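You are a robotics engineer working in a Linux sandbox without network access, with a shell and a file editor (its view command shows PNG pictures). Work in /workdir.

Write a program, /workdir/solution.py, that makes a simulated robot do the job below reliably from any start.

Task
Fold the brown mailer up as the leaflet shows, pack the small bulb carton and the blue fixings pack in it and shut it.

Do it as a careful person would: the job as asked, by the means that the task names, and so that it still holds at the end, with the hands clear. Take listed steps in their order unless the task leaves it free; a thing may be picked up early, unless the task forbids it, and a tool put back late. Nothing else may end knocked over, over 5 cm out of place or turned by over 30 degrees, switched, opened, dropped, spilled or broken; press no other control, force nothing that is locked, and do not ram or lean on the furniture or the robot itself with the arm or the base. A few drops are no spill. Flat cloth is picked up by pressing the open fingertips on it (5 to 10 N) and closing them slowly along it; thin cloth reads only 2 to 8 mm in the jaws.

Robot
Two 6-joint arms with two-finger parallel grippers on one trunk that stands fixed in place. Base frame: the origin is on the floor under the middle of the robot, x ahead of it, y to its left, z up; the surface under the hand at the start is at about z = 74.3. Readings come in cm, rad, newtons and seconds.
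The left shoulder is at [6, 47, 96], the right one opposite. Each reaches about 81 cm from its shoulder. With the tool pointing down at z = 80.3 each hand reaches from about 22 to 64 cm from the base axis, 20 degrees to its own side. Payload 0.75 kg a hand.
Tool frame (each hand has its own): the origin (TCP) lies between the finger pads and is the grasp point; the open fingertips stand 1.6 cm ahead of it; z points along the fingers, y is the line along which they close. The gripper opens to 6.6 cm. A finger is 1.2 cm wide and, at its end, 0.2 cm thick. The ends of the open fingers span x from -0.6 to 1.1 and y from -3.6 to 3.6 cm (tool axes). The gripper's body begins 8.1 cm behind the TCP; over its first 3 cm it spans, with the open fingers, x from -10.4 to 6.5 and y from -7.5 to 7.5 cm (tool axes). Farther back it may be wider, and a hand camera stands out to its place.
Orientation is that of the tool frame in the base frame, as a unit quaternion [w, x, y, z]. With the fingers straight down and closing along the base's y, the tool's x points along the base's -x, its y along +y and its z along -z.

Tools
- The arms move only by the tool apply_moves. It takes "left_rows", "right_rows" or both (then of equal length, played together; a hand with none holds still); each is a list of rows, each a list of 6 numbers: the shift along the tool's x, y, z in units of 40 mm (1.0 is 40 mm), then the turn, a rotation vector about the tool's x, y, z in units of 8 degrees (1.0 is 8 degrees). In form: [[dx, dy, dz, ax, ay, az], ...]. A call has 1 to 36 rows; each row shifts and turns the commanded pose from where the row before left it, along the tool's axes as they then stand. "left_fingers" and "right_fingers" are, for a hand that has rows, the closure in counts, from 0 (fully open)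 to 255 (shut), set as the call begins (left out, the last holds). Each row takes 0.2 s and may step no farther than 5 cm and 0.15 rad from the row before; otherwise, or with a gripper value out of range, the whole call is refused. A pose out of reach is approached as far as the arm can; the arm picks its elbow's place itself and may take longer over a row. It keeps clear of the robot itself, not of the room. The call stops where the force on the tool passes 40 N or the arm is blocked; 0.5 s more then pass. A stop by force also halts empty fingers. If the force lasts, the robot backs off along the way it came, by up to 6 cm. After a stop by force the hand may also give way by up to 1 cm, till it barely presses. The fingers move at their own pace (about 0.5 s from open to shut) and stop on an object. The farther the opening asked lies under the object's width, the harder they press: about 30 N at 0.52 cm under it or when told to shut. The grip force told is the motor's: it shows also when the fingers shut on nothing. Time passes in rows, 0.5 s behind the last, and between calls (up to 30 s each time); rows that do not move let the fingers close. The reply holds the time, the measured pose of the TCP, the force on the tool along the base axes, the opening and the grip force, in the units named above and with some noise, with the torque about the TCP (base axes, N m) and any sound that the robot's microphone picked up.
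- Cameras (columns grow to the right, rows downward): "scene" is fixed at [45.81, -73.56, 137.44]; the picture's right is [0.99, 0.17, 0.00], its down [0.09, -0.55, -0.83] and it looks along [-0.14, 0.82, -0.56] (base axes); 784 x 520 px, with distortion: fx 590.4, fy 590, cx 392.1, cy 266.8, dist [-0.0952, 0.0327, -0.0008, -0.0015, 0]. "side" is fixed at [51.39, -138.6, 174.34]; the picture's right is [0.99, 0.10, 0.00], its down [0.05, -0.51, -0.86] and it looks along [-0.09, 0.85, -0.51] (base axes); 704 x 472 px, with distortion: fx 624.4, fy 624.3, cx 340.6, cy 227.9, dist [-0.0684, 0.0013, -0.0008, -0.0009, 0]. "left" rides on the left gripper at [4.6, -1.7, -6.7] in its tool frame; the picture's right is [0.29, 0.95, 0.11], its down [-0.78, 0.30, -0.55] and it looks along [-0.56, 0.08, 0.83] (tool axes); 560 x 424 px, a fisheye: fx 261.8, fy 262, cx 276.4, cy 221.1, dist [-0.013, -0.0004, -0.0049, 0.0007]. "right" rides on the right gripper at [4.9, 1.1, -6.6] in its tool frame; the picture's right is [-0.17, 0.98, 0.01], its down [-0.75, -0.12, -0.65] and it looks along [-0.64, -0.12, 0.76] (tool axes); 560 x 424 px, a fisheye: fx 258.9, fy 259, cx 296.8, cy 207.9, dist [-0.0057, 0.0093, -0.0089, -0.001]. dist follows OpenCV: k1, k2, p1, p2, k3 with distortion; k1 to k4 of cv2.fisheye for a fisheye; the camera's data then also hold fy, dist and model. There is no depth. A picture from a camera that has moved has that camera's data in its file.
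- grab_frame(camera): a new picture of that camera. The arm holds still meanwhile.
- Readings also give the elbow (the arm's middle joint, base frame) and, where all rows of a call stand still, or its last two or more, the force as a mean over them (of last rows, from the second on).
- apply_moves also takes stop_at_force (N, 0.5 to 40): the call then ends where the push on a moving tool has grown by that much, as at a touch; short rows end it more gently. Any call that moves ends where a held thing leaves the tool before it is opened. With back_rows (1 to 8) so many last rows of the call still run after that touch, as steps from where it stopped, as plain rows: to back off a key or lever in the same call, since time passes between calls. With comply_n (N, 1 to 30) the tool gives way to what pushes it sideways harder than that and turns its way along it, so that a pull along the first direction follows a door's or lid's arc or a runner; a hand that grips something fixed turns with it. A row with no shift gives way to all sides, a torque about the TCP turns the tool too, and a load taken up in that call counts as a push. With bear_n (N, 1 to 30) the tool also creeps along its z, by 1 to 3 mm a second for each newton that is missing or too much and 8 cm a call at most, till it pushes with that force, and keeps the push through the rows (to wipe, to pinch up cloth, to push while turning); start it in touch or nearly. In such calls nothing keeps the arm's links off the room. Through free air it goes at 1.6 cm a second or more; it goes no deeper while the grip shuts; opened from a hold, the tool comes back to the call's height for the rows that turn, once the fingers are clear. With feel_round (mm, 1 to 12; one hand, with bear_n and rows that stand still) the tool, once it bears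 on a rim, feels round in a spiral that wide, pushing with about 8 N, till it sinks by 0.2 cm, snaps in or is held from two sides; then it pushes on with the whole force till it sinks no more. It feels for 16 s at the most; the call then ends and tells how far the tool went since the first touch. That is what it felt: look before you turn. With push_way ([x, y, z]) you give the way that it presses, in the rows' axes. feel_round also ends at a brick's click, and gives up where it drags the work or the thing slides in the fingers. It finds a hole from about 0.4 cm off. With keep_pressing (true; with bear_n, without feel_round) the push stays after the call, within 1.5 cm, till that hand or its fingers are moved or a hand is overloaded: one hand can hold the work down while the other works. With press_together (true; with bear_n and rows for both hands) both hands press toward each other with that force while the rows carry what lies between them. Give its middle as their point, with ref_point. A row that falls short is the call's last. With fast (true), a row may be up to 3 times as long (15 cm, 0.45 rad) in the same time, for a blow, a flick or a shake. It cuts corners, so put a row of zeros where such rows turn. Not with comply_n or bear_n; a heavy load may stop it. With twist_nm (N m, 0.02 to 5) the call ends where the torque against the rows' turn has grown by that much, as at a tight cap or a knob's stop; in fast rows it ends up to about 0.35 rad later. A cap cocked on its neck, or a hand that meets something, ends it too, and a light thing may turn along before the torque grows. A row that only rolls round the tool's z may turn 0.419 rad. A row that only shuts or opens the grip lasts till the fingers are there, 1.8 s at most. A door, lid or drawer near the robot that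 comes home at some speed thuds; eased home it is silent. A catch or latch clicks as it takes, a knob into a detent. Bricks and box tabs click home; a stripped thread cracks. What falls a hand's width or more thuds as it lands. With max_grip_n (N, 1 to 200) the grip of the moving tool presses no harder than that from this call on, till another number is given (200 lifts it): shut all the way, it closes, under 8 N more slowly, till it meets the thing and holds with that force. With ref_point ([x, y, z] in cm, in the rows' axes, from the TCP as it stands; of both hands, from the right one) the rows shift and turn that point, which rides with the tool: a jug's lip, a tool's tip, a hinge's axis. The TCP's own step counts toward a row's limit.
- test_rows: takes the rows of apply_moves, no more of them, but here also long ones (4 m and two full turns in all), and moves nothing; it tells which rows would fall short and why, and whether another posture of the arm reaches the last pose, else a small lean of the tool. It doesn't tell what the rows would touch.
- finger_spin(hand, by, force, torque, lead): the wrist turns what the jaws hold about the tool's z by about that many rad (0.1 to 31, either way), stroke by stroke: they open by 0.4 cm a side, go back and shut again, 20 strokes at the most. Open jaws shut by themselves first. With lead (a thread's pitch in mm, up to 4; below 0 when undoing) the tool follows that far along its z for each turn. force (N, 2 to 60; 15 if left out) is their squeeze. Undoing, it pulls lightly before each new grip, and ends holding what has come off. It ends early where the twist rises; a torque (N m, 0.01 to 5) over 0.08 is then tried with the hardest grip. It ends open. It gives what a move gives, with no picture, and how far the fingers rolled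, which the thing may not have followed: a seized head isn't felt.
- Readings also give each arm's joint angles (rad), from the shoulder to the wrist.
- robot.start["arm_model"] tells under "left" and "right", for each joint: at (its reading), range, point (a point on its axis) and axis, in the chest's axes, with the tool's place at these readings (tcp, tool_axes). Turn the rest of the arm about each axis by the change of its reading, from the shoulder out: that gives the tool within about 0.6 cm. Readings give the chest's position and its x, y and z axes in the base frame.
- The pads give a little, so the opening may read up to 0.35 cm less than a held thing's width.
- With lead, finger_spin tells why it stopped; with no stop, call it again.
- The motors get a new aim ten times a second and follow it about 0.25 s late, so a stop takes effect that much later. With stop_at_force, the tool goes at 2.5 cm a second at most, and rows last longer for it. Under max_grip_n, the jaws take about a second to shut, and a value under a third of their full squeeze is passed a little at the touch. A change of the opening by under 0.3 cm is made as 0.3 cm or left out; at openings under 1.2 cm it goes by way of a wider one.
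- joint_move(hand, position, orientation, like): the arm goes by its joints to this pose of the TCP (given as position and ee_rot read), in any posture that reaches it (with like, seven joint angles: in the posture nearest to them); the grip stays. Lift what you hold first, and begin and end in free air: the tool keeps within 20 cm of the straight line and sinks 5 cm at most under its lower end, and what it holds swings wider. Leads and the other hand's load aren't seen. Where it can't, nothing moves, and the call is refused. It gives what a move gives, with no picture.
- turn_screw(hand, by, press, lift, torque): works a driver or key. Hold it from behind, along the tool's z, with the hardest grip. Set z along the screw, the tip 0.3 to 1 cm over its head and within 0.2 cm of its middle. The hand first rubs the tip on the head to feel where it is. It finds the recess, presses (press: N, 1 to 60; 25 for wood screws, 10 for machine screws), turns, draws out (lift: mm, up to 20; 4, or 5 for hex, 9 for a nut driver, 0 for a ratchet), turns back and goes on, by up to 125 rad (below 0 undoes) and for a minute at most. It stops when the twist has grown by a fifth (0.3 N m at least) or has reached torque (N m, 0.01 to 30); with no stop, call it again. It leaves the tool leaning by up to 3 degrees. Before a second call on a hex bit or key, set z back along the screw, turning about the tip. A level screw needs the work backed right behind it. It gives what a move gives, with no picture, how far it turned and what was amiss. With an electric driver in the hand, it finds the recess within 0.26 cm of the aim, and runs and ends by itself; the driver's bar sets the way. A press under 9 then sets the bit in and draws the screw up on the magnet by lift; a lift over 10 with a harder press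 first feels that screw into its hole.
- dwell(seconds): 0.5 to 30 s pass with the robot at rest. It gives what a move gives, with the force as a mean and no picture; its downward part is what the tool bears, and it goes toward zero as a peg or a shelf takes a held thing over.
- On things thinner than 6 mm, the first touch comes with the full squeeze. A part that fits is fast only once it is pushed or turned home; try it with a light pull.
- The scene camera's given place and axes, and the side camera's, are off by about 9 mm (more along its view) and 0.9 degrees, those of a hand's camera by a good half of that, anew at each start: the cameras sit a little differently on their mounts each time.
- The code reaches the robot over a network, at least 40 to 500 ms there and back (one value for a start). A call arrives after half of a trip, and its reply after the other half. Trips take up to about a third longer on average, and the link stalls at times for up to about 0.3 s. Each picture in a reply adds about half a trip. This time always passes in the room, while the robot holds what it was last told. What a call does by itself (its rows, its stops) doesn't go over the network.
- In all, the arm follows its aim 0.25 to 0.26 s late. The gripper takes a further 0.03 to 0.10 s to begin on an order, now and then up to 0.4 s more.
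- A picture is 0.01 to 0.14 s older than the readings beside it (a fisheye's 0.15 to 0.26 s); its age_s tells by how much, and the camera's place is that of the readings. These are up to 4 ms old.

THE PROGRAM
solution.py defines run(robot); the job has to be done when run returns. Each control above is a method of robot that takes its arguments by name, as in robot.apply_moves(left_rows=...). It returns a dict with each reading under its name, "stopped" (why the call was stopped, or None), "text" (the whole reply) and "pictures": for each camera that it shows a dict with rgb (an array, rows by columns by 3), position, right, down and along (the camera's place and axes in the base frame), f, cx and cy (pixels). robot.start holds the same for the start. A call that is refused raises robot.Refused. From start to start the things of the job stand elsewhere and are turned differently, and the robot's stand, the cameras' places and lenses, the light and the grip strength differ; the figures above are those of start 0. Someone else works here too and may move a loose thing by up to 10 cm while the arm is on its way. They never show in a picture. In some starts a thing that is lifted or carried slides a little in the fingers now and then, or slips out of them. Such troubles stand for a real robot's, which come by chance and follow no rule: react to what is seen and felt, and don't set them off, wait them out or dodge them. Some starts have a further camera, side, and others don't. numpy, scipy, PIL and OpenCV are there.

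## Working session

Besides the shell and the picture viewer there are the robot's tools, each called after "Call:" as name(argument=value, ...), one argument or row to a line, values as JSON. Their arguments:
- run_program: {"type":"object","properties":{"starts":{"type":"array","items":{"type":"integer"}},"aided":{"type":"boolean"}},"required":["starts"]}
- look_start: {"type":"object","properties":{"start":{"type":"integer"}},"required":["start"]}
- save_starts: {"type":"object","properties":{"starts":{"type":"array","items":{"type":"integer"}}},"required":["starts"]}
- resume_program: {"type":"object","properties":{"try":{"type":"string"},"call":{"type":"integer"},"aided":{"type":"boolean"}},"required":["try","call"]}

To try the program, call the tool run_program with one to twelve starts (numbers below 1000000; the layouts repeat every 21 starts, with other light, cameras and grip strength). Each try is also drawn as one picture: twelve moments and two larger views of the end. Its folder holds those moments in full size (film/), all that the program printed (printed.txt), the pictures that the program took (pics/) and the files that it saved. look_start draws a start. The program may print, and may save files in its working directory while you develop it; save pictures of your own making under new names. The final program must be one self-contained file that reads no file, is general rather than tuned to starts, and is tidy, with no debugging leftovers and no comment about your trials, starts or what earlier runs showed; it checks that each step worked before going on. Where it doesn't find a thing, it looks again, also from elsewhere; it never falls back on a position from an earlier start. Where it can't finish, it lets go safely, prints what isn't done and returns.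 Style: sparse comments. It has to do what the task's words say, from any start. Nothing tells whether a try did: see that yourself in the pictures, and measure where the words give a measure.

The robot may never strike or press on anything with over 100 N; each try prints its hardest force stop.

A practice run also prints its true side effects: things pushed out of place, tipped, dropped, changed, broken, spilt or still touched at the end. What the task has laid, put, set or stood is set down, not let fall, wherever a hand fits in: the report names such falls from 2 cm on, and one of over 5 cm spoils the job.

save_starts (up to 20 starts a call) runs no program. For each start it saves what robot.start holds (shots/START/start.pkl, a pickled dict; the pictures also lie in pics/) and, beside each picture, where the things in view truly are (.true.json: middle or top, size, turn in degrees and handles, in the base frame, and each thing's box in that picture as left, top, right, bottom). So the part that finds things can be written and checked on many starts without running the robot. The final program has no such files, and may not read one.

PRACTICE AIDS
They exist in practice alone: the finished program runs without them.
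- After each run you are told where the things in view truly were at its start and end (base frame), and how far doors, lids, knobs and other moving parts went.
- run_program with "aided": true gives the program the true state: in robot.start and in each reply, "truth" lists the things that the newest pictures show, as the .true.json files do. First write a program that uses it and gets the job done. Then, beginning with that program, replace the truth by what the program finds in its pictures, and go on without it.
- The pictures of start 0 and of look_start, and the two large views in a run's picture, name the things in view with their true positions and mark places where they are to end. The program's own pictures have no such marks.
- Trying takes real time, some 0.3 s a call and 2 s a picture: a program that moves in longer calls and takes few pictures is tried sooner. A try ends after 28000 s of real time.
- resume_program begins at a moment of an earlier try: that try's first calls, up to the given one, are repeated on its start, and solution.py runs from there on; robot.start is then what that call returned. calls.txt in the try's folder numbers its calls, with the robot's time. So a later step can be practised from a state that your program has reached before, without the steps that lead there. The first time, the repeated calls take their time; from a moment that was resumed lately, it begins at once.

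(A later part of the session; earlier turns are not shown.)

View /workdir/runs/050_start10/film.png

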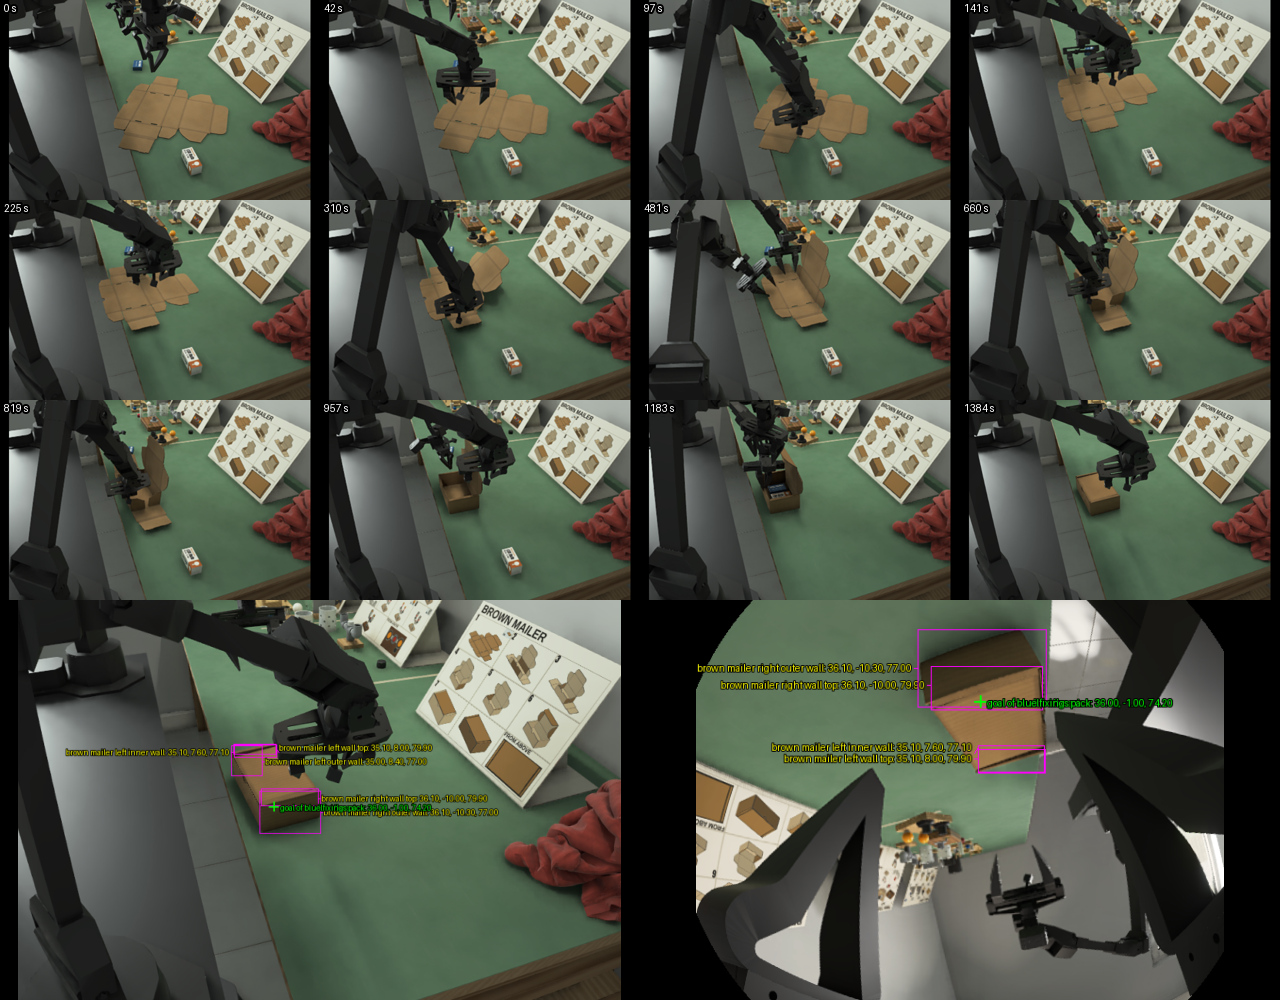

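```bash
cd /workdir && wc -l src/*.py && cat src/50_job.py
```

```text
   94 src/00_base.py
  152 src/10_arm.py
   82 src/20_model.py
  239 src/30_vision.py
   57 src/33_items.py
  164 src/40_rig.py
  564 src/50_job.py
 1352 total
# The job

SURVEY = [(36, -22, 22, 0, 0, -170), (47, -14, 11, 10, -10, -30), (28, -19, 11, 30, 15, -50),
          (29, -10, 10, 25, 5, 140), (41, -8, 13, -25, 50, 70), (37, -23, 10, -20, 35, -160),
          (37, -20, 9, -30, 50, -60), (33, -24, 14, 5, 15, -110)]

WORK_ZONES = np.array([[(18, 70), (-24.5, 28)], [(33, 41), (-31.5, 34)], [(33, 51), (0, 34)]])
FOOTHOLD = np.vstack([BLANK_EDGE[BLANK_EDGE[:, 0] > -4.5, :2], [(21, 15), (21, 19), (21, 23)]])
TOP_VIEW = pose(tool(0, 10, -140), (-5.6, -6.5, 20.5))
SIDE_VIEW = pose(tool(0, 33, -90), (2, -20, 18))

# Pries: panel, its width, pin inside and along the crease, heading, lean, squeeze, the angle that stays.
PRY_INNER = ("inner", 5.43, 0.3, 0, 180, 27, 8, 7)
PRY_EAR = ("back_ear", 4.76, 1.4, 7.7, 180, 27, 8, 12)
PRY_FRONT = ("front", 5.7, 0.45, -6, -90, 25, 10, 11)

# Strokes: panel, opening, finger, last force, and rows of angle, point on the blank, tool attitude.
EAR_UP = ("back_ear", 3.5, -1, 0, [(0, 7.7, -12.6, 0, 40, 180), (50, 7.7, -12.45, 0, 40, 180)])
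BACK = ("back", 0, 0, 3.5, [(45, 13.3, -7.8, -22, 69, -114), (100, 13.2, -7.8, -20, 68, -116),
                            (153, 13, -7.8, -15, 50, -118)])
FRONT = ("front", 4.5, 1, 5, [(0, -10, 2.3, 38, 0, -90), (158, -10.2, 2.3, 40, 0, -90)])
BACK_EAR = ("back_ear", 0, 0, 1.5, [(0, 6.4, -12.8, -2, 41, 49), (70, 6.5, -12.7, 2, 42, 1),
                                    (156, 7.2, -12.6, 16, 48, -27)])
FRONT_EAR = ("front_ear", 0, 0, 1.5, [(0, -6.4, -12.8, 14, 47, -141), (70, -6.4, -12.7, 7, 45, -167),
                                      (153, -6.7, -12.6, -2, 43, -206)])


class Job(Rig):
    def survey(self):
        """Finds the flat blank and calibrates both arms on it."""
        pictures = {hand: [] for hand in SIDE}
        for x, y, z, *attitude in SURVEY:
            q = joints("right", pose(tool(*attitude), (x, y, self.M[2, 3] + z)))
            routes = {}
            for hand, arm in self.arms.items():
                halfway = chain(hand, (q + joints(hand, arm.goal)) / 2)[0]
                routes[hand] = [joints(hand, shifted(halfway, (0, 7 * SIDE[hand], 3))), q]
            self.sweep(routes)
            for hand in SIDE:
                pictures[hand].append(self.look(hand))
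        for hand, arm in self.arms.items():
            arm.palette = learn_palette(pictures[hand], self.M[2, 3])
            for picture in pictures[hand]:
                picture.balance(arm)
        self.M = find_blank(pictures["left"] + pictures["right"], self.M[2, 3])
        self.M, good = calibrate(self.arms, pictures, self.M)
        if not good:
            raise Stuck("the flat mailer was not found")
        return pictures["left"] + pictures["right"]

    def scan(self, hand):
        for y, lean in (16, 8), (25, -10), (38, -12):
            self.travel(hand, sided(hand, pose(tool(0, lean, -90), (35, -y, self.M[2, 3] + 24))), WIDE)
            yield self.look(hand)

    def spot(self, name, pictures):
        """Takes over the best sighting of a thing, if there is a good one."""
        seen = [fit for picture in pictures
                for fit in sightings(picture, name, self.M[2, 3], picture.covered(self.M, self.angles)) if fit[0] < 0.33]
        if seen:
            self.items[name] = min(seen, key=lambda fit: fit[0])[1:]
        return bool(seen)

    def make_room(self, pictures):
        """Chooses where to fold, moves the things to pack out of the hands' way, and slides the blank there."""
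        scans = [picture for hand in SIDE for picture in self.scan(hand)]
        for name in SIZES:
            if not self.spot(name, scans) and not self.spot(name, pictures):
                raise Stuck(f"the {name} was not found")
        room = table_room(pictures + scans, self.M, self.items)

        def cramped(place):
            lack = np.maximum(1.5 - room_at(room, FOOTHOLD + place), 0)
            return 20 * lack.max() + 60 * lack.mean() + np.linalg.norm(np.subtract(place, (33, 3)))

        x, y = min(((x, y) for x in np.arange(29.5, 36.1, 0.5) for y in range(1, 7)), key=cramped)
        swept = np.vstack([apply(blend(self.M, flat_pose(x, y, 0, 0), t), BLANK_EDGE[::3]) for t in np.linspace(0, 1, 7)])
        spots = GROUND[(abs(GROUND[..., 0] - 37) < 12) & (abs(abs(GROUND[..., 1]) - 37) < 12)][:, :2]

        def in_way(points):
            gap = np.minimum(box_distance(points[:, None], WORK_ZONES).min(1), cdist(points, swept[:, :2]).min(1) - 1)
            return np.maximum(4.3 - gap, 0)

        for name in SIZES:
            for _ in range(3):
                here = self.items[name][0][:2, 3]
                if in_way(here[None]) > 0.8:
                    cost = 20 * (in_way(spots) + np.maximum(4.5 - room_at(room, spots), 0)) + cdist([here], spots)[0]
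                    self.put_aside(name, *spots[np.argmin(cost + 1e3 * (spots[:, 1] * here[1] < 0))])
        self.room = room; print('place', x, y)
        self.place("left", x, y)

    def at(self, hand, R, point, lead=(0, 0, 0)):
        """The hand's pose that puts its own point lead at a point of the mailer's frame."""
        return self.M @ sided(hand, pose(R, np.asarray(point, float) - R @ lead))

    def press(self, hand, T, force, opening):
        self.travel(hand, shifted(T, 2 * Z), opening)
        self.move(hand, T, step=0.7)
        self.move(hand, T, push=-force * Z)

    def hold(self, hand, u, force):
        """Holds the mailer down by its flat side wall."""
        self.press(hand, self.at(hand, tool(0, 43, -90), (u, -13.8, CARD), 0.49 * X), force, 4.4)

    def let_go(self, hand):
        T = self.arms[hand].goal
        self.move(hand, shifted(T, 0.2 * Z), step=0.1)
        self.move(hand, shifted(T, 2 * Z))

    def park(self, hand, view=SIDE_VIEW):
        x, y, z = self.M[:3, 3]
        self.travel(hand, shifted(sided(hand, view), (np.clip(x, 31, 43), np.clip(y, -3, 5), z)), WIDE)

    def views(self, hand):
        """Pictures of the mailer from above and from the side; free hands end up parked."""
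        other, pictures = OTHER[hand], []
        if not self.arms[other].push.any():
            self.park(other)
            pictures.append(self.look(other))
        for view in TOP_VIEW, SIDE_VIEW:
            self.park(hand, view)
            pictures.append(self.look(hand))
        return pictures

    def until(self, crease, least, step, *arguments, tries=3):
        """Repeats a step till a crease stays folded that far."""
        for _ in range(tries):
            if self.angles[crease] < least:
                step(*arguments)
        if self.angles[crease] < least:
            raise Stuck(f"the {crease} panel does not stay folded")

    def slide(self, goal):
        """Pins both side walls with the fingertips and moves the mailer along the table."""
        def pinned(hand, M):
            point = apply(M, pins[hand])
            R = tool(np.clip(1.5 * (point[0] - 36), -18, 8), 30, -90)
            return shifted(sided(hand, pose(R, R @ X * -0.49)), point)

        pins, tracks = {}, {}
        for hand, side in SIDE.items():
            pins[hand] = np.array([0, 13.5 * side, CARD])
            if self.angles["back"] < 20:
                pins[hand][:2] = np.clip(36 - apply(self.M, pins[hand])[0], -3, 4.2), 12 * side
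            self.press(hand, pinned(hand, self.M), 7, 0)
            count = int(np.linalg.norm((goal - self.M)[:2, 3]) + 14 * abs(turn_between(self.M, goal)[2])) + 3
            way = [pinned(hand, blend(self.M, goal, t)) for t in np.linspace(0, 1, count)]
            tracks[hand] = [(B, 3 * unit((B - A)[:3, 3]) - 7 * Z) for A, B in zip(way, way[1:])]
        self.play(tracks)
        self.M = goal
        self.play({hand: [(shifted(arm.goal, 0.2 * Z), arm.push * k) for k in (0.6, 0.3, 0)] for hand, arm in self.arms.items()})
        self.play({hand: [(shifted(arm.goal, k * Z), arm.push) for k in (1, 2)] for hand, arm in self.arms.items()})

    def place(self, hand, x, y):
        goal = flat_pose(x, y, self.M[2, 3], 0)
        for _ in range(4):
            if np.linalg.norm((self.M - goal)[:2, 3]) < 1.2 and abs(turn_between(self.M, goal)[2]) < rad(5):
                return
            self.slide(goal)
            self.observe(hand)

    def frame(self, hand, panel, **angles):
        """A panel's pose, as if on the right side, with some creases set to other angles."""
        angles = {**self.angles, **{named(hand, name): angle for name, angle in angles.items()}}
        return sided(hand, fold(angles)[named(hand, panel)])

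    def pry(self, hand, how):
        """Pins the card inside a crease with one finger and tips the panel up by its edge with the other."""
        panel, radius, inside, along, heading, lean, squeeze, stays = how
        _, point, axis, _ = PANELS[named("right", panel)]
        out, angle = np.cross(Z, axis), rad(max(self.angles[named(hand, panel)], 0))
        pivot = [*point, CARD] + along * np.abs(axis) - inside * out
        R = tool(0, 0, heading)
        depth = radius * np.sin(angle)

        def held(angle, slack=0.0):
            x, z = inside + radius * np.cos(angle), radius * np.sin(angle) - CARD
            tilt = np.arctan2(z, x) - np.arcsin(depth / np.hypot(x, z))
            width = np.sqrt(x * x + z * z - depth ** 2) + slack
            return self.at(hand, rotation(axis * tilt) @ R, pivot, -Y * np.sign(R[:, 1] @ out) * width / 2), tilt

        arm, start, press = self.arms[hand], held(angle, 0.43)[0], -(6 + 1.5 * squeeze) * Z
        width = inside + radius * np.cos(angle)
        self.travel(hand, shifted(start, (2.3 + depth) * Z), width + 0.43)
        self.approach(hand, shifted(start, (0.6 + depth) * Z))
        self.move(hand, start, step=0.4)
        self.move(hand, start, push=-9 * Z)
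        self.move(hand, [held(angle)[0]] * 3, push=-9 * Z, grip=width - 0.15)
        self.move(hand, [held(angle)[0]] * 6, push=press, grip=0, max_grip_n=squeeze)
        angles = angle + np.r_[np.arange(0, 0.06, 0.012), np.arange(0.08, 1.5, 0.05)]
        self.move(hand, [T for T, tilt in map(held, angles) if tilt < rad(lean)], push=press)
        self.dbg(hand)
        self.wait(3)
        stays *= arm.opening > 4
        self.move(hand, [arm.goal] * 4, grip=WIDE, max_grip_n=200)
        self.move(hand, shifted(arm.goal, -(2.5 + depth) * arm.goal[:3, 2]))
        self.observe(hand, **{panel: stays})

    def touch(self, hand, panel, point, R, opening=0.0, finger=0, gap=0.0, **angles):
        """The pose in which a finger (or both, if shut) bears on a panel's outer face, and the way it pushes."""
        T, lead = self.frame(hand, panel, **angles), finger * opening / 2 * Y
        own = finger_points(opening, 0.2)
        own = (own[own[:, 1] * finger >= 0] - lead) @ R.T @ T[:3, :3] + (*point, 0)
        under = [name for name in PANELS if depth_in(name, point) > -0.6]
        tip = apply(T, (*point, -max(p[2] for p in own for name in under if depth_in(name, p) > 0)))
        if tip[2] < 0.1:
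            tip += R[:, 2] * (0.1 - tip[2]) / R[2, 2]
        return self.at(hand, R, tip - gap * unit(T[:3, 2] * (1, 1, 0)), lead), (self.M @ sided(hand, T))[:3, 2]

    def insist(self, hand, within=0.45):
        """Makes up for the give of the arm under a load."""
        arm = self.arms[hand]
        for _ in range(3):
            if np.linalg.norm((arm.pose - arm.goal)[:3, 3]) > within:
                arm.correct(0.04)
                self.move(hand, [arm.goal] * 2, push=arm.push)

    def bend(self, hand, stroke, release=True, last=None):
        """Folds a panel with a fingertip and lets it spring back."""
        panel, opening, finger, force, keys = stroke

        def contact(angle, gap=0.0):
            u, v, *attitude = between(keys, angle)
            return self.touch(hand, panel, (u, v), tool(*attitude), opening, finger, gap, **{panel: angle})

        first, last = self.angles[named(hand, panel)], last or keys[-1][0]
        low = contact(first)[1][2] > 0.9
        ready = contact(first, 1.9 if low else 1.0)[0]
        self.travel(hand, shifted(ready, 2 * Z if low else -3 * ready[:3, 2]), opening)
        self.move(hand, [ready, contact(first)[0]], step=0.5)
        angles = np.linspace(first, last, int(abs(last - first) / 5) + 2)
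        shares = np.interp(angles, (first, keys[-1][0]), (0.2, 1))
        self.play({hand: [(T, way * force * share) for (T, way), share in zip(map(contact, angles), shares)]})
        self.dbg(hand, **{panel: last})
        if release:
            self.insist(hand)
            self.dbg(hand, **{panel: last})
            self.arms[hand].trim *= 0.3
            self.move(hand, [contact(*key)[0] for key in np.linspace((last, 0), (77, 0.8), 10)[1:]], step=1.5)
            self.observe(hand, **{panel: 88})

    def lift_back(self, hand):
        """Lifts the back wall and the lid half way, by an ear."""
        other = OTHER[hand]

        def fork(wall, ear, radius, past, slant, aside=0.0):
            T = self.frame(hand, "back ear", back=wall, back_ear=ear)
            R = T[:3, :3] @ axes_from(rotation(Z * rad(slant)) @ Y, -X)
            return self.at(hand, R, apply(T, (5.4 + radius, -8.99 - past, CARD / 2 + aside)))

        self.until(hand + " back ear", 7, self.pry, hand, PRY_EAR)
        self.hold(other, -2.3, 10)
        self.bend(hand, EAR_UP, release=False)
        self.move(hand, fork(0, 50, 3, 2, 30, 1.4), step=0.6)
        self.move(hand, fork(0, 50, 3, 1.8, 30, 0.4), step=0.4, grip=1.3)
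        self.move(hand, [fork(0, 50, 3, 1.8, 30)] * 4, grip=0)
        self.let_go(other)
        self.park(other)
        self.move(hand, [fork(wall, np.interp(wall, (15, 70, 90), (50, 10, -3)), 3, 1.8, 30) for wall in range(10, 101, 10)])
        self.move(hand, [fork(wall, 0, 3.3, 1.8, 30) for wall in range(90, 50, -8)])
        self.move(hand, [fork(56, 0, 3.3, 1.8, 30)] * 3, grip=2.2)
        self.move(hand, fork(56, 0, 3.3, 7, 30))
        self.observe(hand, back=50, back_ear=8)

    def raise_back(self, hand):
        self.until("back", 30, self.lift_back, hand)
        self.hold(OTHER[hand], -2.3, 16)
        self.until("back", 80, self.bend, hand, BACK)
        self.let_go(OTHER[hand])

    def raise_front(self, hand):
        self.until("front", 6, self.pry, hand, PRY_FRONT)
        self.hold(OTHER[hand], 2.3, 18)
        self.until("front", 80, self.bend, hand, FRONT)

    def fold_ears(self, hand):
        for stroke in BACK_EAR, FRONT_EAR:
            self.until(named(hand, stroke[0]), 65, self.bend, hand, stroke)

    def clamp_front(self, hand, v=-3.8, lean=35, height=3.0, upright=88, tilt=0):
        """Takes the front wall between the fingers, sets it upright and bears down on it."""
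        def fork(angle, tilt=0.0, away=0.0):
            R = self.frame(hand, "front", front=angle - tilt)[:3, :3] @ axes_from(rotation(Z * rad(lean)) @ X, -Y)
            wall = self.frame(hand, "front", front=min(angle, 90))
            return self.at(hand, R, apply(wall, (-5.4 - height - away, v - away * np.tan(rad(lean)), CARD / 2 + tilt / 30)))

        angle = self.angles["front"]
        self.travel(hand, fork(angle, tilt, 7.3 - height), 2.8)
        self.move(hand, fork(angle, tilt))
        self.move(hand, [fork(a) for a in np.linspace(angle, upright, 4)], grip=1.2)
        self.move(hand, [fork(upright)] * 4, grip=0)
        self.move(hand, fork(upright), push=-8 * Z)
        self.angles["front"] = 88

    def straighten_back(self, hand):
        for last in 93, 105, 120:
            if self.angles["back"] < 84:
                self.bend(hand, BACK, last=last)

    def raise_side(self, hand):
        def under(outer, gap=0.0):
            depth, lean = between([(0, 1.2, 40), (40, 1.8, 40), (90, 2.5, 22)], outer)
            return self.touch(hand, "inner", (0, depth - 21.25), tool(0, lean, 180), 3.5, -1, gap,
                              outer=outer, inner=self.angles[hand + " inner"] + min(outer / 3, 10))[0]

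        first = self.angles[hand + " outer"]
        self.travel(hand, shifted(under(first, 1.7), 2 * Z), 3.5)
        self.move(hand, [under(first, 1.7), under(first)], step=0.5)
        self.dbg(hand, outer=first)
        self.move(hand, [under(outer) for outer in np.linspace(first, 90, 18)], step=1.5)
        self.dbg(hand, outer=90, inner=17)
        self.move(hand, [under(*key) for key in np.linspace((85, 0), (48, 1.5), 6)], step=2)
        self.observe(hand, outer=42)

    def roll_over(self, hand):
        def onto(outer, top, inner, radius, lean, opening, gap=0.0):
            return self.touch(hand, "inner", (-0.5, -15.82 - radius), tool(12, lean, 0), opening, -1, gap,
                              outer=outer, top=top, inner=inner)

        rest = [self.angles[f"{hand} {panel}"] for panel in ("outer", "top", "inner")]
        keys = np.array([(*rest, 4, 14, 4.2), (82, 5, 15, 3.5, 14, 4.2), (90, 8, 18, 1.5, 14, 4.2), (90, 50, 20, 1.3, 14, 4.2),
                         (90, 75, 25, 1.6, 14, 4.2), (90, 80, 35, 3.3, 8, 4.2), (90, 83, 55, 4.3, 0, 4.2)])
        self.travel(hand, shifted(onto(*keys[0], 1.2)[0], 2 * Z), 4.2)
        self.move(hand, onto(*keys[0], 1.2)[0])
        for a, b, force in zip(keys, keys[1:], (0.5, 1, 4, 4, 3, 2)):
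            self.move(hand, [onto(*key)[0] for key in np.linspace(a, b, 7)], push=force * onto(*b)[1])
            self.dbg(hand, outer=b[0], top=b[1], inner=b[2])
        self.lock_side(hand)

    def astride(self, hand, opening, lean, height, outside=0.0):
        """A pose with one finger on each side of a side wall."""
        return self.at(hand, tool(12, lean, 0), (-0.7, -9.48 - outside, height), max(opening, 1.2) / 2 * Y)

    def lock_side(self, hand):
        """Pinches the foot of the double wall and draws it down till the tabs click into their slots."""
        self.move(hand, [self.astride(hand, 4.2, -2, 1.3, 0.2)] * 2, push=-2 * Z, step=0.4)
        self.heard = ""
        for opening, lean in ((3.2, -1), (2.3, 2), (0, 5)):
            self.move(hand, [self.astride(hand, opening, lean, 1.25)] * 3, step=0.3, grip=opening)
        self.dbg(hand, outer=90, top=90, inner=90)
        for lean, force in ((1, 9), (-3, 15), (-5, 18), (3, 18), (-5, 20)):
            self.move(hand, [self.astride(hand, 0, lean, 1.0)] * 2, push=-force * Z)
            self.dbg(hand, outer=90, top=90, inner=90)
            if force > 10 and self.heard.count("click") > 1:
                break
        self.move(hand, [self.astride(hand, 0, 0, 1.1)] * 2, push=-4 * Z)
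        self.unclamp(hand)
        self.observe(hand, outer=90, top=85, inner=95)

    def clamp_side(self, hand):
        self.travel(hand, self.astride(hand, 2.4, 5, 7.5, 0.6), 2.4)
        self.move(hand, self.astride(hand, 2.4, 2, 2, 0.6))
        self.move(hand, [self.astride(hand, 0, 2, 2)] * 4, grip=0)
        self.move(hand, self.astride(hand, 0, 2, 2), push=-10 * Z)

    def unclamp(self, hand, tilt=0):
        T = self.arms[hand].goal
        self.move(hand, [T] * 2)
        self.move(hand, [T] * 3, grip=2.6)
        ahead, up = self.M[:3, 0], T[:3, 2] / T[2, 2] * (self.M[2, 3] + 7.3 - T[2, 3])
        T = pose(rotation(-self.M[:3, 1] * rad(tilt)) @ T[:3, :3], T[:3, 3] + ahead * tilt / 40)
        self.move(hand, [T, shifted(T, up - ahead * (up @ ahead))])

    def drag(self, hand, x, y):
        """Slides the box, which that hand has clamped, to a place."""
        arm, goal = self.arms[hand], flat_pose(x, y, self.M[2, 3], 0)
        grasp, held = inv(self.M) @ arm.goal, inv(arm.pose) @ self.M
        self.move(hand, arm.goal, push=-Z)
        self.move(hand, [goal @ grasp] * 2, push=-Z)
        self.M = levelled(arm.pose @ held, self.M[2, 3])

    def fold_tuck(self, hand):
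        def fork(angle, away=0.0):
            T = self.frame(hand, "tuck", tuck=angle)
            R = T[:3, :3] @ axes_from(rotation(Z * rad(25)) @ Y, X)
            return self.at(hand, R, apply(T, (24.3, -5.3, CARD / 2)), away * Z)

        first = self.angles["tuck"]
        self.travel(hand, fork(first, 4.5), 3)
        self.move(hand, fork(first))
        self.move(hand, [fork(first)] * 4, grip=0)
        self.move(hand, [fork(angle) for angle in np.linspace(first, 112, 15)], push=2 * self.M[:3, 0])
        self.dbg(hand, tuck=112)
        self.move(hand, [fork(angle) for angle in range(105, 54, -10)])
        self.move(hand, [fork(55)] * 3, grip=2.5)
        self.move(hand, fork(55, 4.5))
        self.observe(hand, tuck=55)

    def fold_wing(self, hand):
        """One finger swings the wing round; then the other backs the lid and both pinch the crease."""
        lid = self.frame(hand, "lid")

        def attitude(turn):
            return lid[:3, :3] @ rotation(Y * rad(90)) @ rotation(Z * rad(turn)) @ tool(0, 70, -90)

        def swing(angle, gap=0.0):
            radius, give = between([(3, 3.9, 0), (14, 3.9, 1.6), (50, 3.8, 1.6), (100, 3.3, 0.6)], angle)
            T, way = self.touch(hand, "wing", (16, -8.2 - radius), attitude(32), 4, 1, gap, wing=angle)
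            return shifted(T, -give * self.M[:3, 0]), way

        def pinch(opening, turn, depth, gap=0.0):
            return self.at(hand, attitude(turn), apply(lid, (16, depth - 8.2, -gap)), -opening / 2 * Y)

        first = self.angles[hand + " wing"]
        ready = swing(first, 1.2)[0]
        self.travel(hand, shifted(ready, -2.5 * ready[:3, 2]), 4)
        self.move(hand, [ready, swing(first)[0]], step=0.5)
        for angles in np.linspace(first, 100, 15).reshape(3, -1):
            self.move(hand, [swing(angle)[0] for angle in angles], push=3 * swing(angles[-1])[1])
        self.dbg(hand, wing=100)
        for opening, turn, depth, force, w in ((2.8, 24, 2.8, 3, 128), (1.3, 12, 3.1, 1, 160)):
            self.move(hand, [pinch(opening, turn, depth)] * 2, push=force * swing(90)[1], grip=opening)
            self.dbg(hand, wing=w)
        self.move(hand, [pinch(3.8, 18, 2.5, 0.4), pinch(3.8, 24, -2.5, 0.8)], grip=3.8)
        self.observe(hand, wing=90)

    def back_up(self, hand):
        """Sets the fingertips behind the box so that it cannot slide away."""
        R = rotation(Z * rad(32)) @ tool(0, 58, -90)
        far, near = [self.touch(hand, "back", (10.2, -2), R, gap=gap)[0] for gap in (1.8, 0.05)]
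        self.travel(hand, far, 0)
        self.move(hand, near, step=0.4)

    def shut_lid(self, hand):
        """Brings the lid down with one finger on it while the other steers the tuck in behind the front wall."""
        def corner(lid, tuck, inset, opening, rise=0.0):
            rear = apply(self.frame(hand, "lid", lid=lid), (21.71 - inset, 0, 0))
            line = apply(self.frame(hand, "tuck", lid=lid, tuck=tuck), [(u, 0, 0) for u in np.arange(23.5, 29, 0.02)])
            across = unit(line[np.argmin(np.abs(np.linalg.norm(line - rear, axis=1) - opening))] - rear)
            R = rotation(Y * np.arcsin(across[2])) @ tool(0, np.interp(lid, (0, 50), (36, 12)), -90)
            return self.at(hand, R, rear + rise * Z, -opening / 2 * Y)

        first = self.angles["lid"]

        def onto(tuck, gap=0.0):
            R = sided(hand, inv(self.M) @ corner(first, 90, 1.8, 4.4))[:3, :3]
            return self.touch(hand, "tuck", (25.5, 0), R, 4.4, 1, gap, tuck=tuck)[0]

        self.travel(hand, shifted(onto(self.angles["tuck"], 1.2), 0.7 * Z), 4.4)
        self.move(hand, [onto(tuck) for tuck in np.linspace(self.angles["tuck"], 90, 6)], step=0.6)
        self.dbg(hand, tuck=90)
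        self.move(hand, corner(first, 92, 2, 4.4), push=-3 * Z)
        self.move(hand, [corner(lid, 92, 2, 4.4) for lid in np.linspace(first, 48, 12)], push=-3 * Z)
        self.dbg(hand, lid=48, tuck=92)
        self.angles.update(lid=45, tuck=95)
        self.back_up(OTHER[hand])
        self.dbg(OTHER[hand])
        for lid in (48, 55, 62, 69):
            self.move(hand, [corner(lid, 118, 2.3, 3.1)] * 2, push=2 * self.M[:3, 0] - 3 * Z, step=0.4, grip=3.1)
            self.insist(OTHER[hand], 0.3)
            self.dbg(hand, lid=lid, tuck=116)
        self.move(hand, [corner(70, 95, 2.2, 4.6)] * 2, push=-3 * Z, grip=4.6)
        for lid in (77, 84, 92):
            T = self.at(hand, tool(25, 12, -90), apply(self.frame(hand, "lid", lid=lid), (19.7, 0, 0)), -2.3 * Y)
            self.move(hand, [T, T], push=-4 * Z, step=0.4)
            self.dbg(hand, lid=lid, tuck=180 - lid)
        self.move(hand, shifted(T, -5 * T[:3, 2]), step=0.5)
        self.move(OTHER[hand], shifted(self.arms[OTHER[hand]].goal, 2.5 * self.M[:3, 0]))
        self.observe(hand, lid=90, tuck=90)

    def grasp(self, hand, T, size):
        """The easier of the two ways to take a thing across its width."""
        centre = (*T[:2, 3], self.M[2, 3] + 0.5 * size[2] - 0.4)
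        ways = [pose(T[:3, :3] @ rotation(Z * turn) @ tool(17, 0, 0), centre) for turn in (0, np.pi)]
        card = apply(self.M, card_points(self.angles))
        return max(ways, key=lambda G: min(8 * joint_room(joints(hand, G)), *self.clearance(hand, G, WIDE, card)[[0, 2]]))

    def pick(self, hand, name):
        arm = self.arms[hand]
        for _ in range(4):
            aim = self.grasp(hand, *self.items[name])
            self.travel(hand, shifted(aim, 6 * Z), WIDE)
            self.spot(name, [self.look(hand)])
            G, size = self.grasp(hand, *self.items[name]), self.items[name][1]
            if np.linalg.norm((G - aim)[:3, 3]) < 1.2 and np.linalg.norm(turn_between(G, aim)) < 0.3:
                break
        else:
            return False
        self.approach(hand, shifted(G, (size[2] / 2 + 1) * Z), 0.2)
        self.move(hand, [G, G], step=0.6)
        self.move(hand, [G] * 7, grip=0, max_grip_n=7)
        self.dbg(hand)
        if abs(arm.opening - size[1]) < 0.9:
            self.load = inv(G) @ self.items.pop(name)[0], size
            return True
        self.move(hand, [G] * 3, grip=WIDE, max_grip_n=200)
        self.move(hand, shifted(G, 4 * Z))
        return False

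    def set_down(self, hand, name, G, rise):
        self.move(hand, [shifted(G, 0.8 * Z)])
        self.move(hand, [G, G], step=0.3, push=-1.5 * Z)
        self.dbg(hand)
        self.move(hand, [G] * 3, grip=self.arms[hand].opening + 0.9, max_grip_n=200)
        self.items[name] = G @ self.load[0], self.load[1]
        self.move(hand, shifted(G, rise * Z))

    def nearer_hand(self, name):
        return "left" if self.items[name][0][1, 3] > self.M[1, 3] else "right"

    def put_aside(self, name, x, y):
        hand = self.nearer_hand(name)
        if self.pick(hand, name):
            G = self.arms[hand].goal
            end = pose(G[:3, :3], (x, y, G[2, 3]))
            self.move(hand, [shifted(G, 1.2 * Z), shifted(end, 1.2 * Z)])
            self.set_down(hand, name, end, 4)

    def pack(self, name):
        hand = self.nearer_hand(name)
        if self.pick(hand, name):
            G = self.arms[hand].goal
            height = G[2, 3] - self.M[2, 3]
            slot = self.at(hand, tool(17, 0, 0), (0.4, self.load[1][1] / 2 - 5.2, height))
            above = shifted(slot, 8.5 * Z)
            self.move(hand, shifted(G, 8.5 * Z), step=1.5)
            self.travel(hand, self.at(hand, tool(17, 0, 0), (-1.5, -18, height + 8.5)))
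            self.move(hand, above, step=1.5)
            self.look(hand)
            self.approach(hand, shifted(slot, 6.3 * Z), 0.2)
            self.set_down(hand, name, slot, 6.5)
            self.spot(name, [self.look(hand)])
            self.observe(hand)

    def fold_box(self):
        for hand in SIDE:
            self.until(hand + " inner", 4, self.pry, hand, PRY_INNER)
        self.raise_back("left")
        self.place("right", 42.8, 0.5)
        self.raise_front("right")
        self.let_go("left")
        self.place("right", 36, 1)
        self.hold("left", 0, 14)
        self.fold_ears("right")
        self.clamp_front("right")
        self.let_go("left")
        self.observe("left")
        self.fold_ears("left")
        self.straighten_back("left")
        for hand in "left", "right":
            self.until(hand + " outer", 28, self.raise_side, hand)
            self.until(hand + " inner", 85, self.roll_over, hand)
            if hand == "left":
                self.clamp_side("left")
                self.unclamp("right")
                self.observe("right")
        self.drag("left", 36, 0.5)
        self.unclamp("left")
        self.observe("left")

    def shut_box(self):
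        self.clamp_front("left")
        self.observe("right")
        self.until("tuck", 40, self.fold_tuck, "right")
        self.unclamp("left")
        for hand in "right", "left":
            self.clamp_front(OTHER[hand], -1.8, 10, 1.7, 96, 14)
            self.observe(hand)
            self.until(hand + " wing", 78, self.fold_wing, hand)
            self.unclamp(OTHER[hand], 20)
            self.observe(OTHER[hand])
        self.until("lid", 86, self.shut_lid, "right")
```

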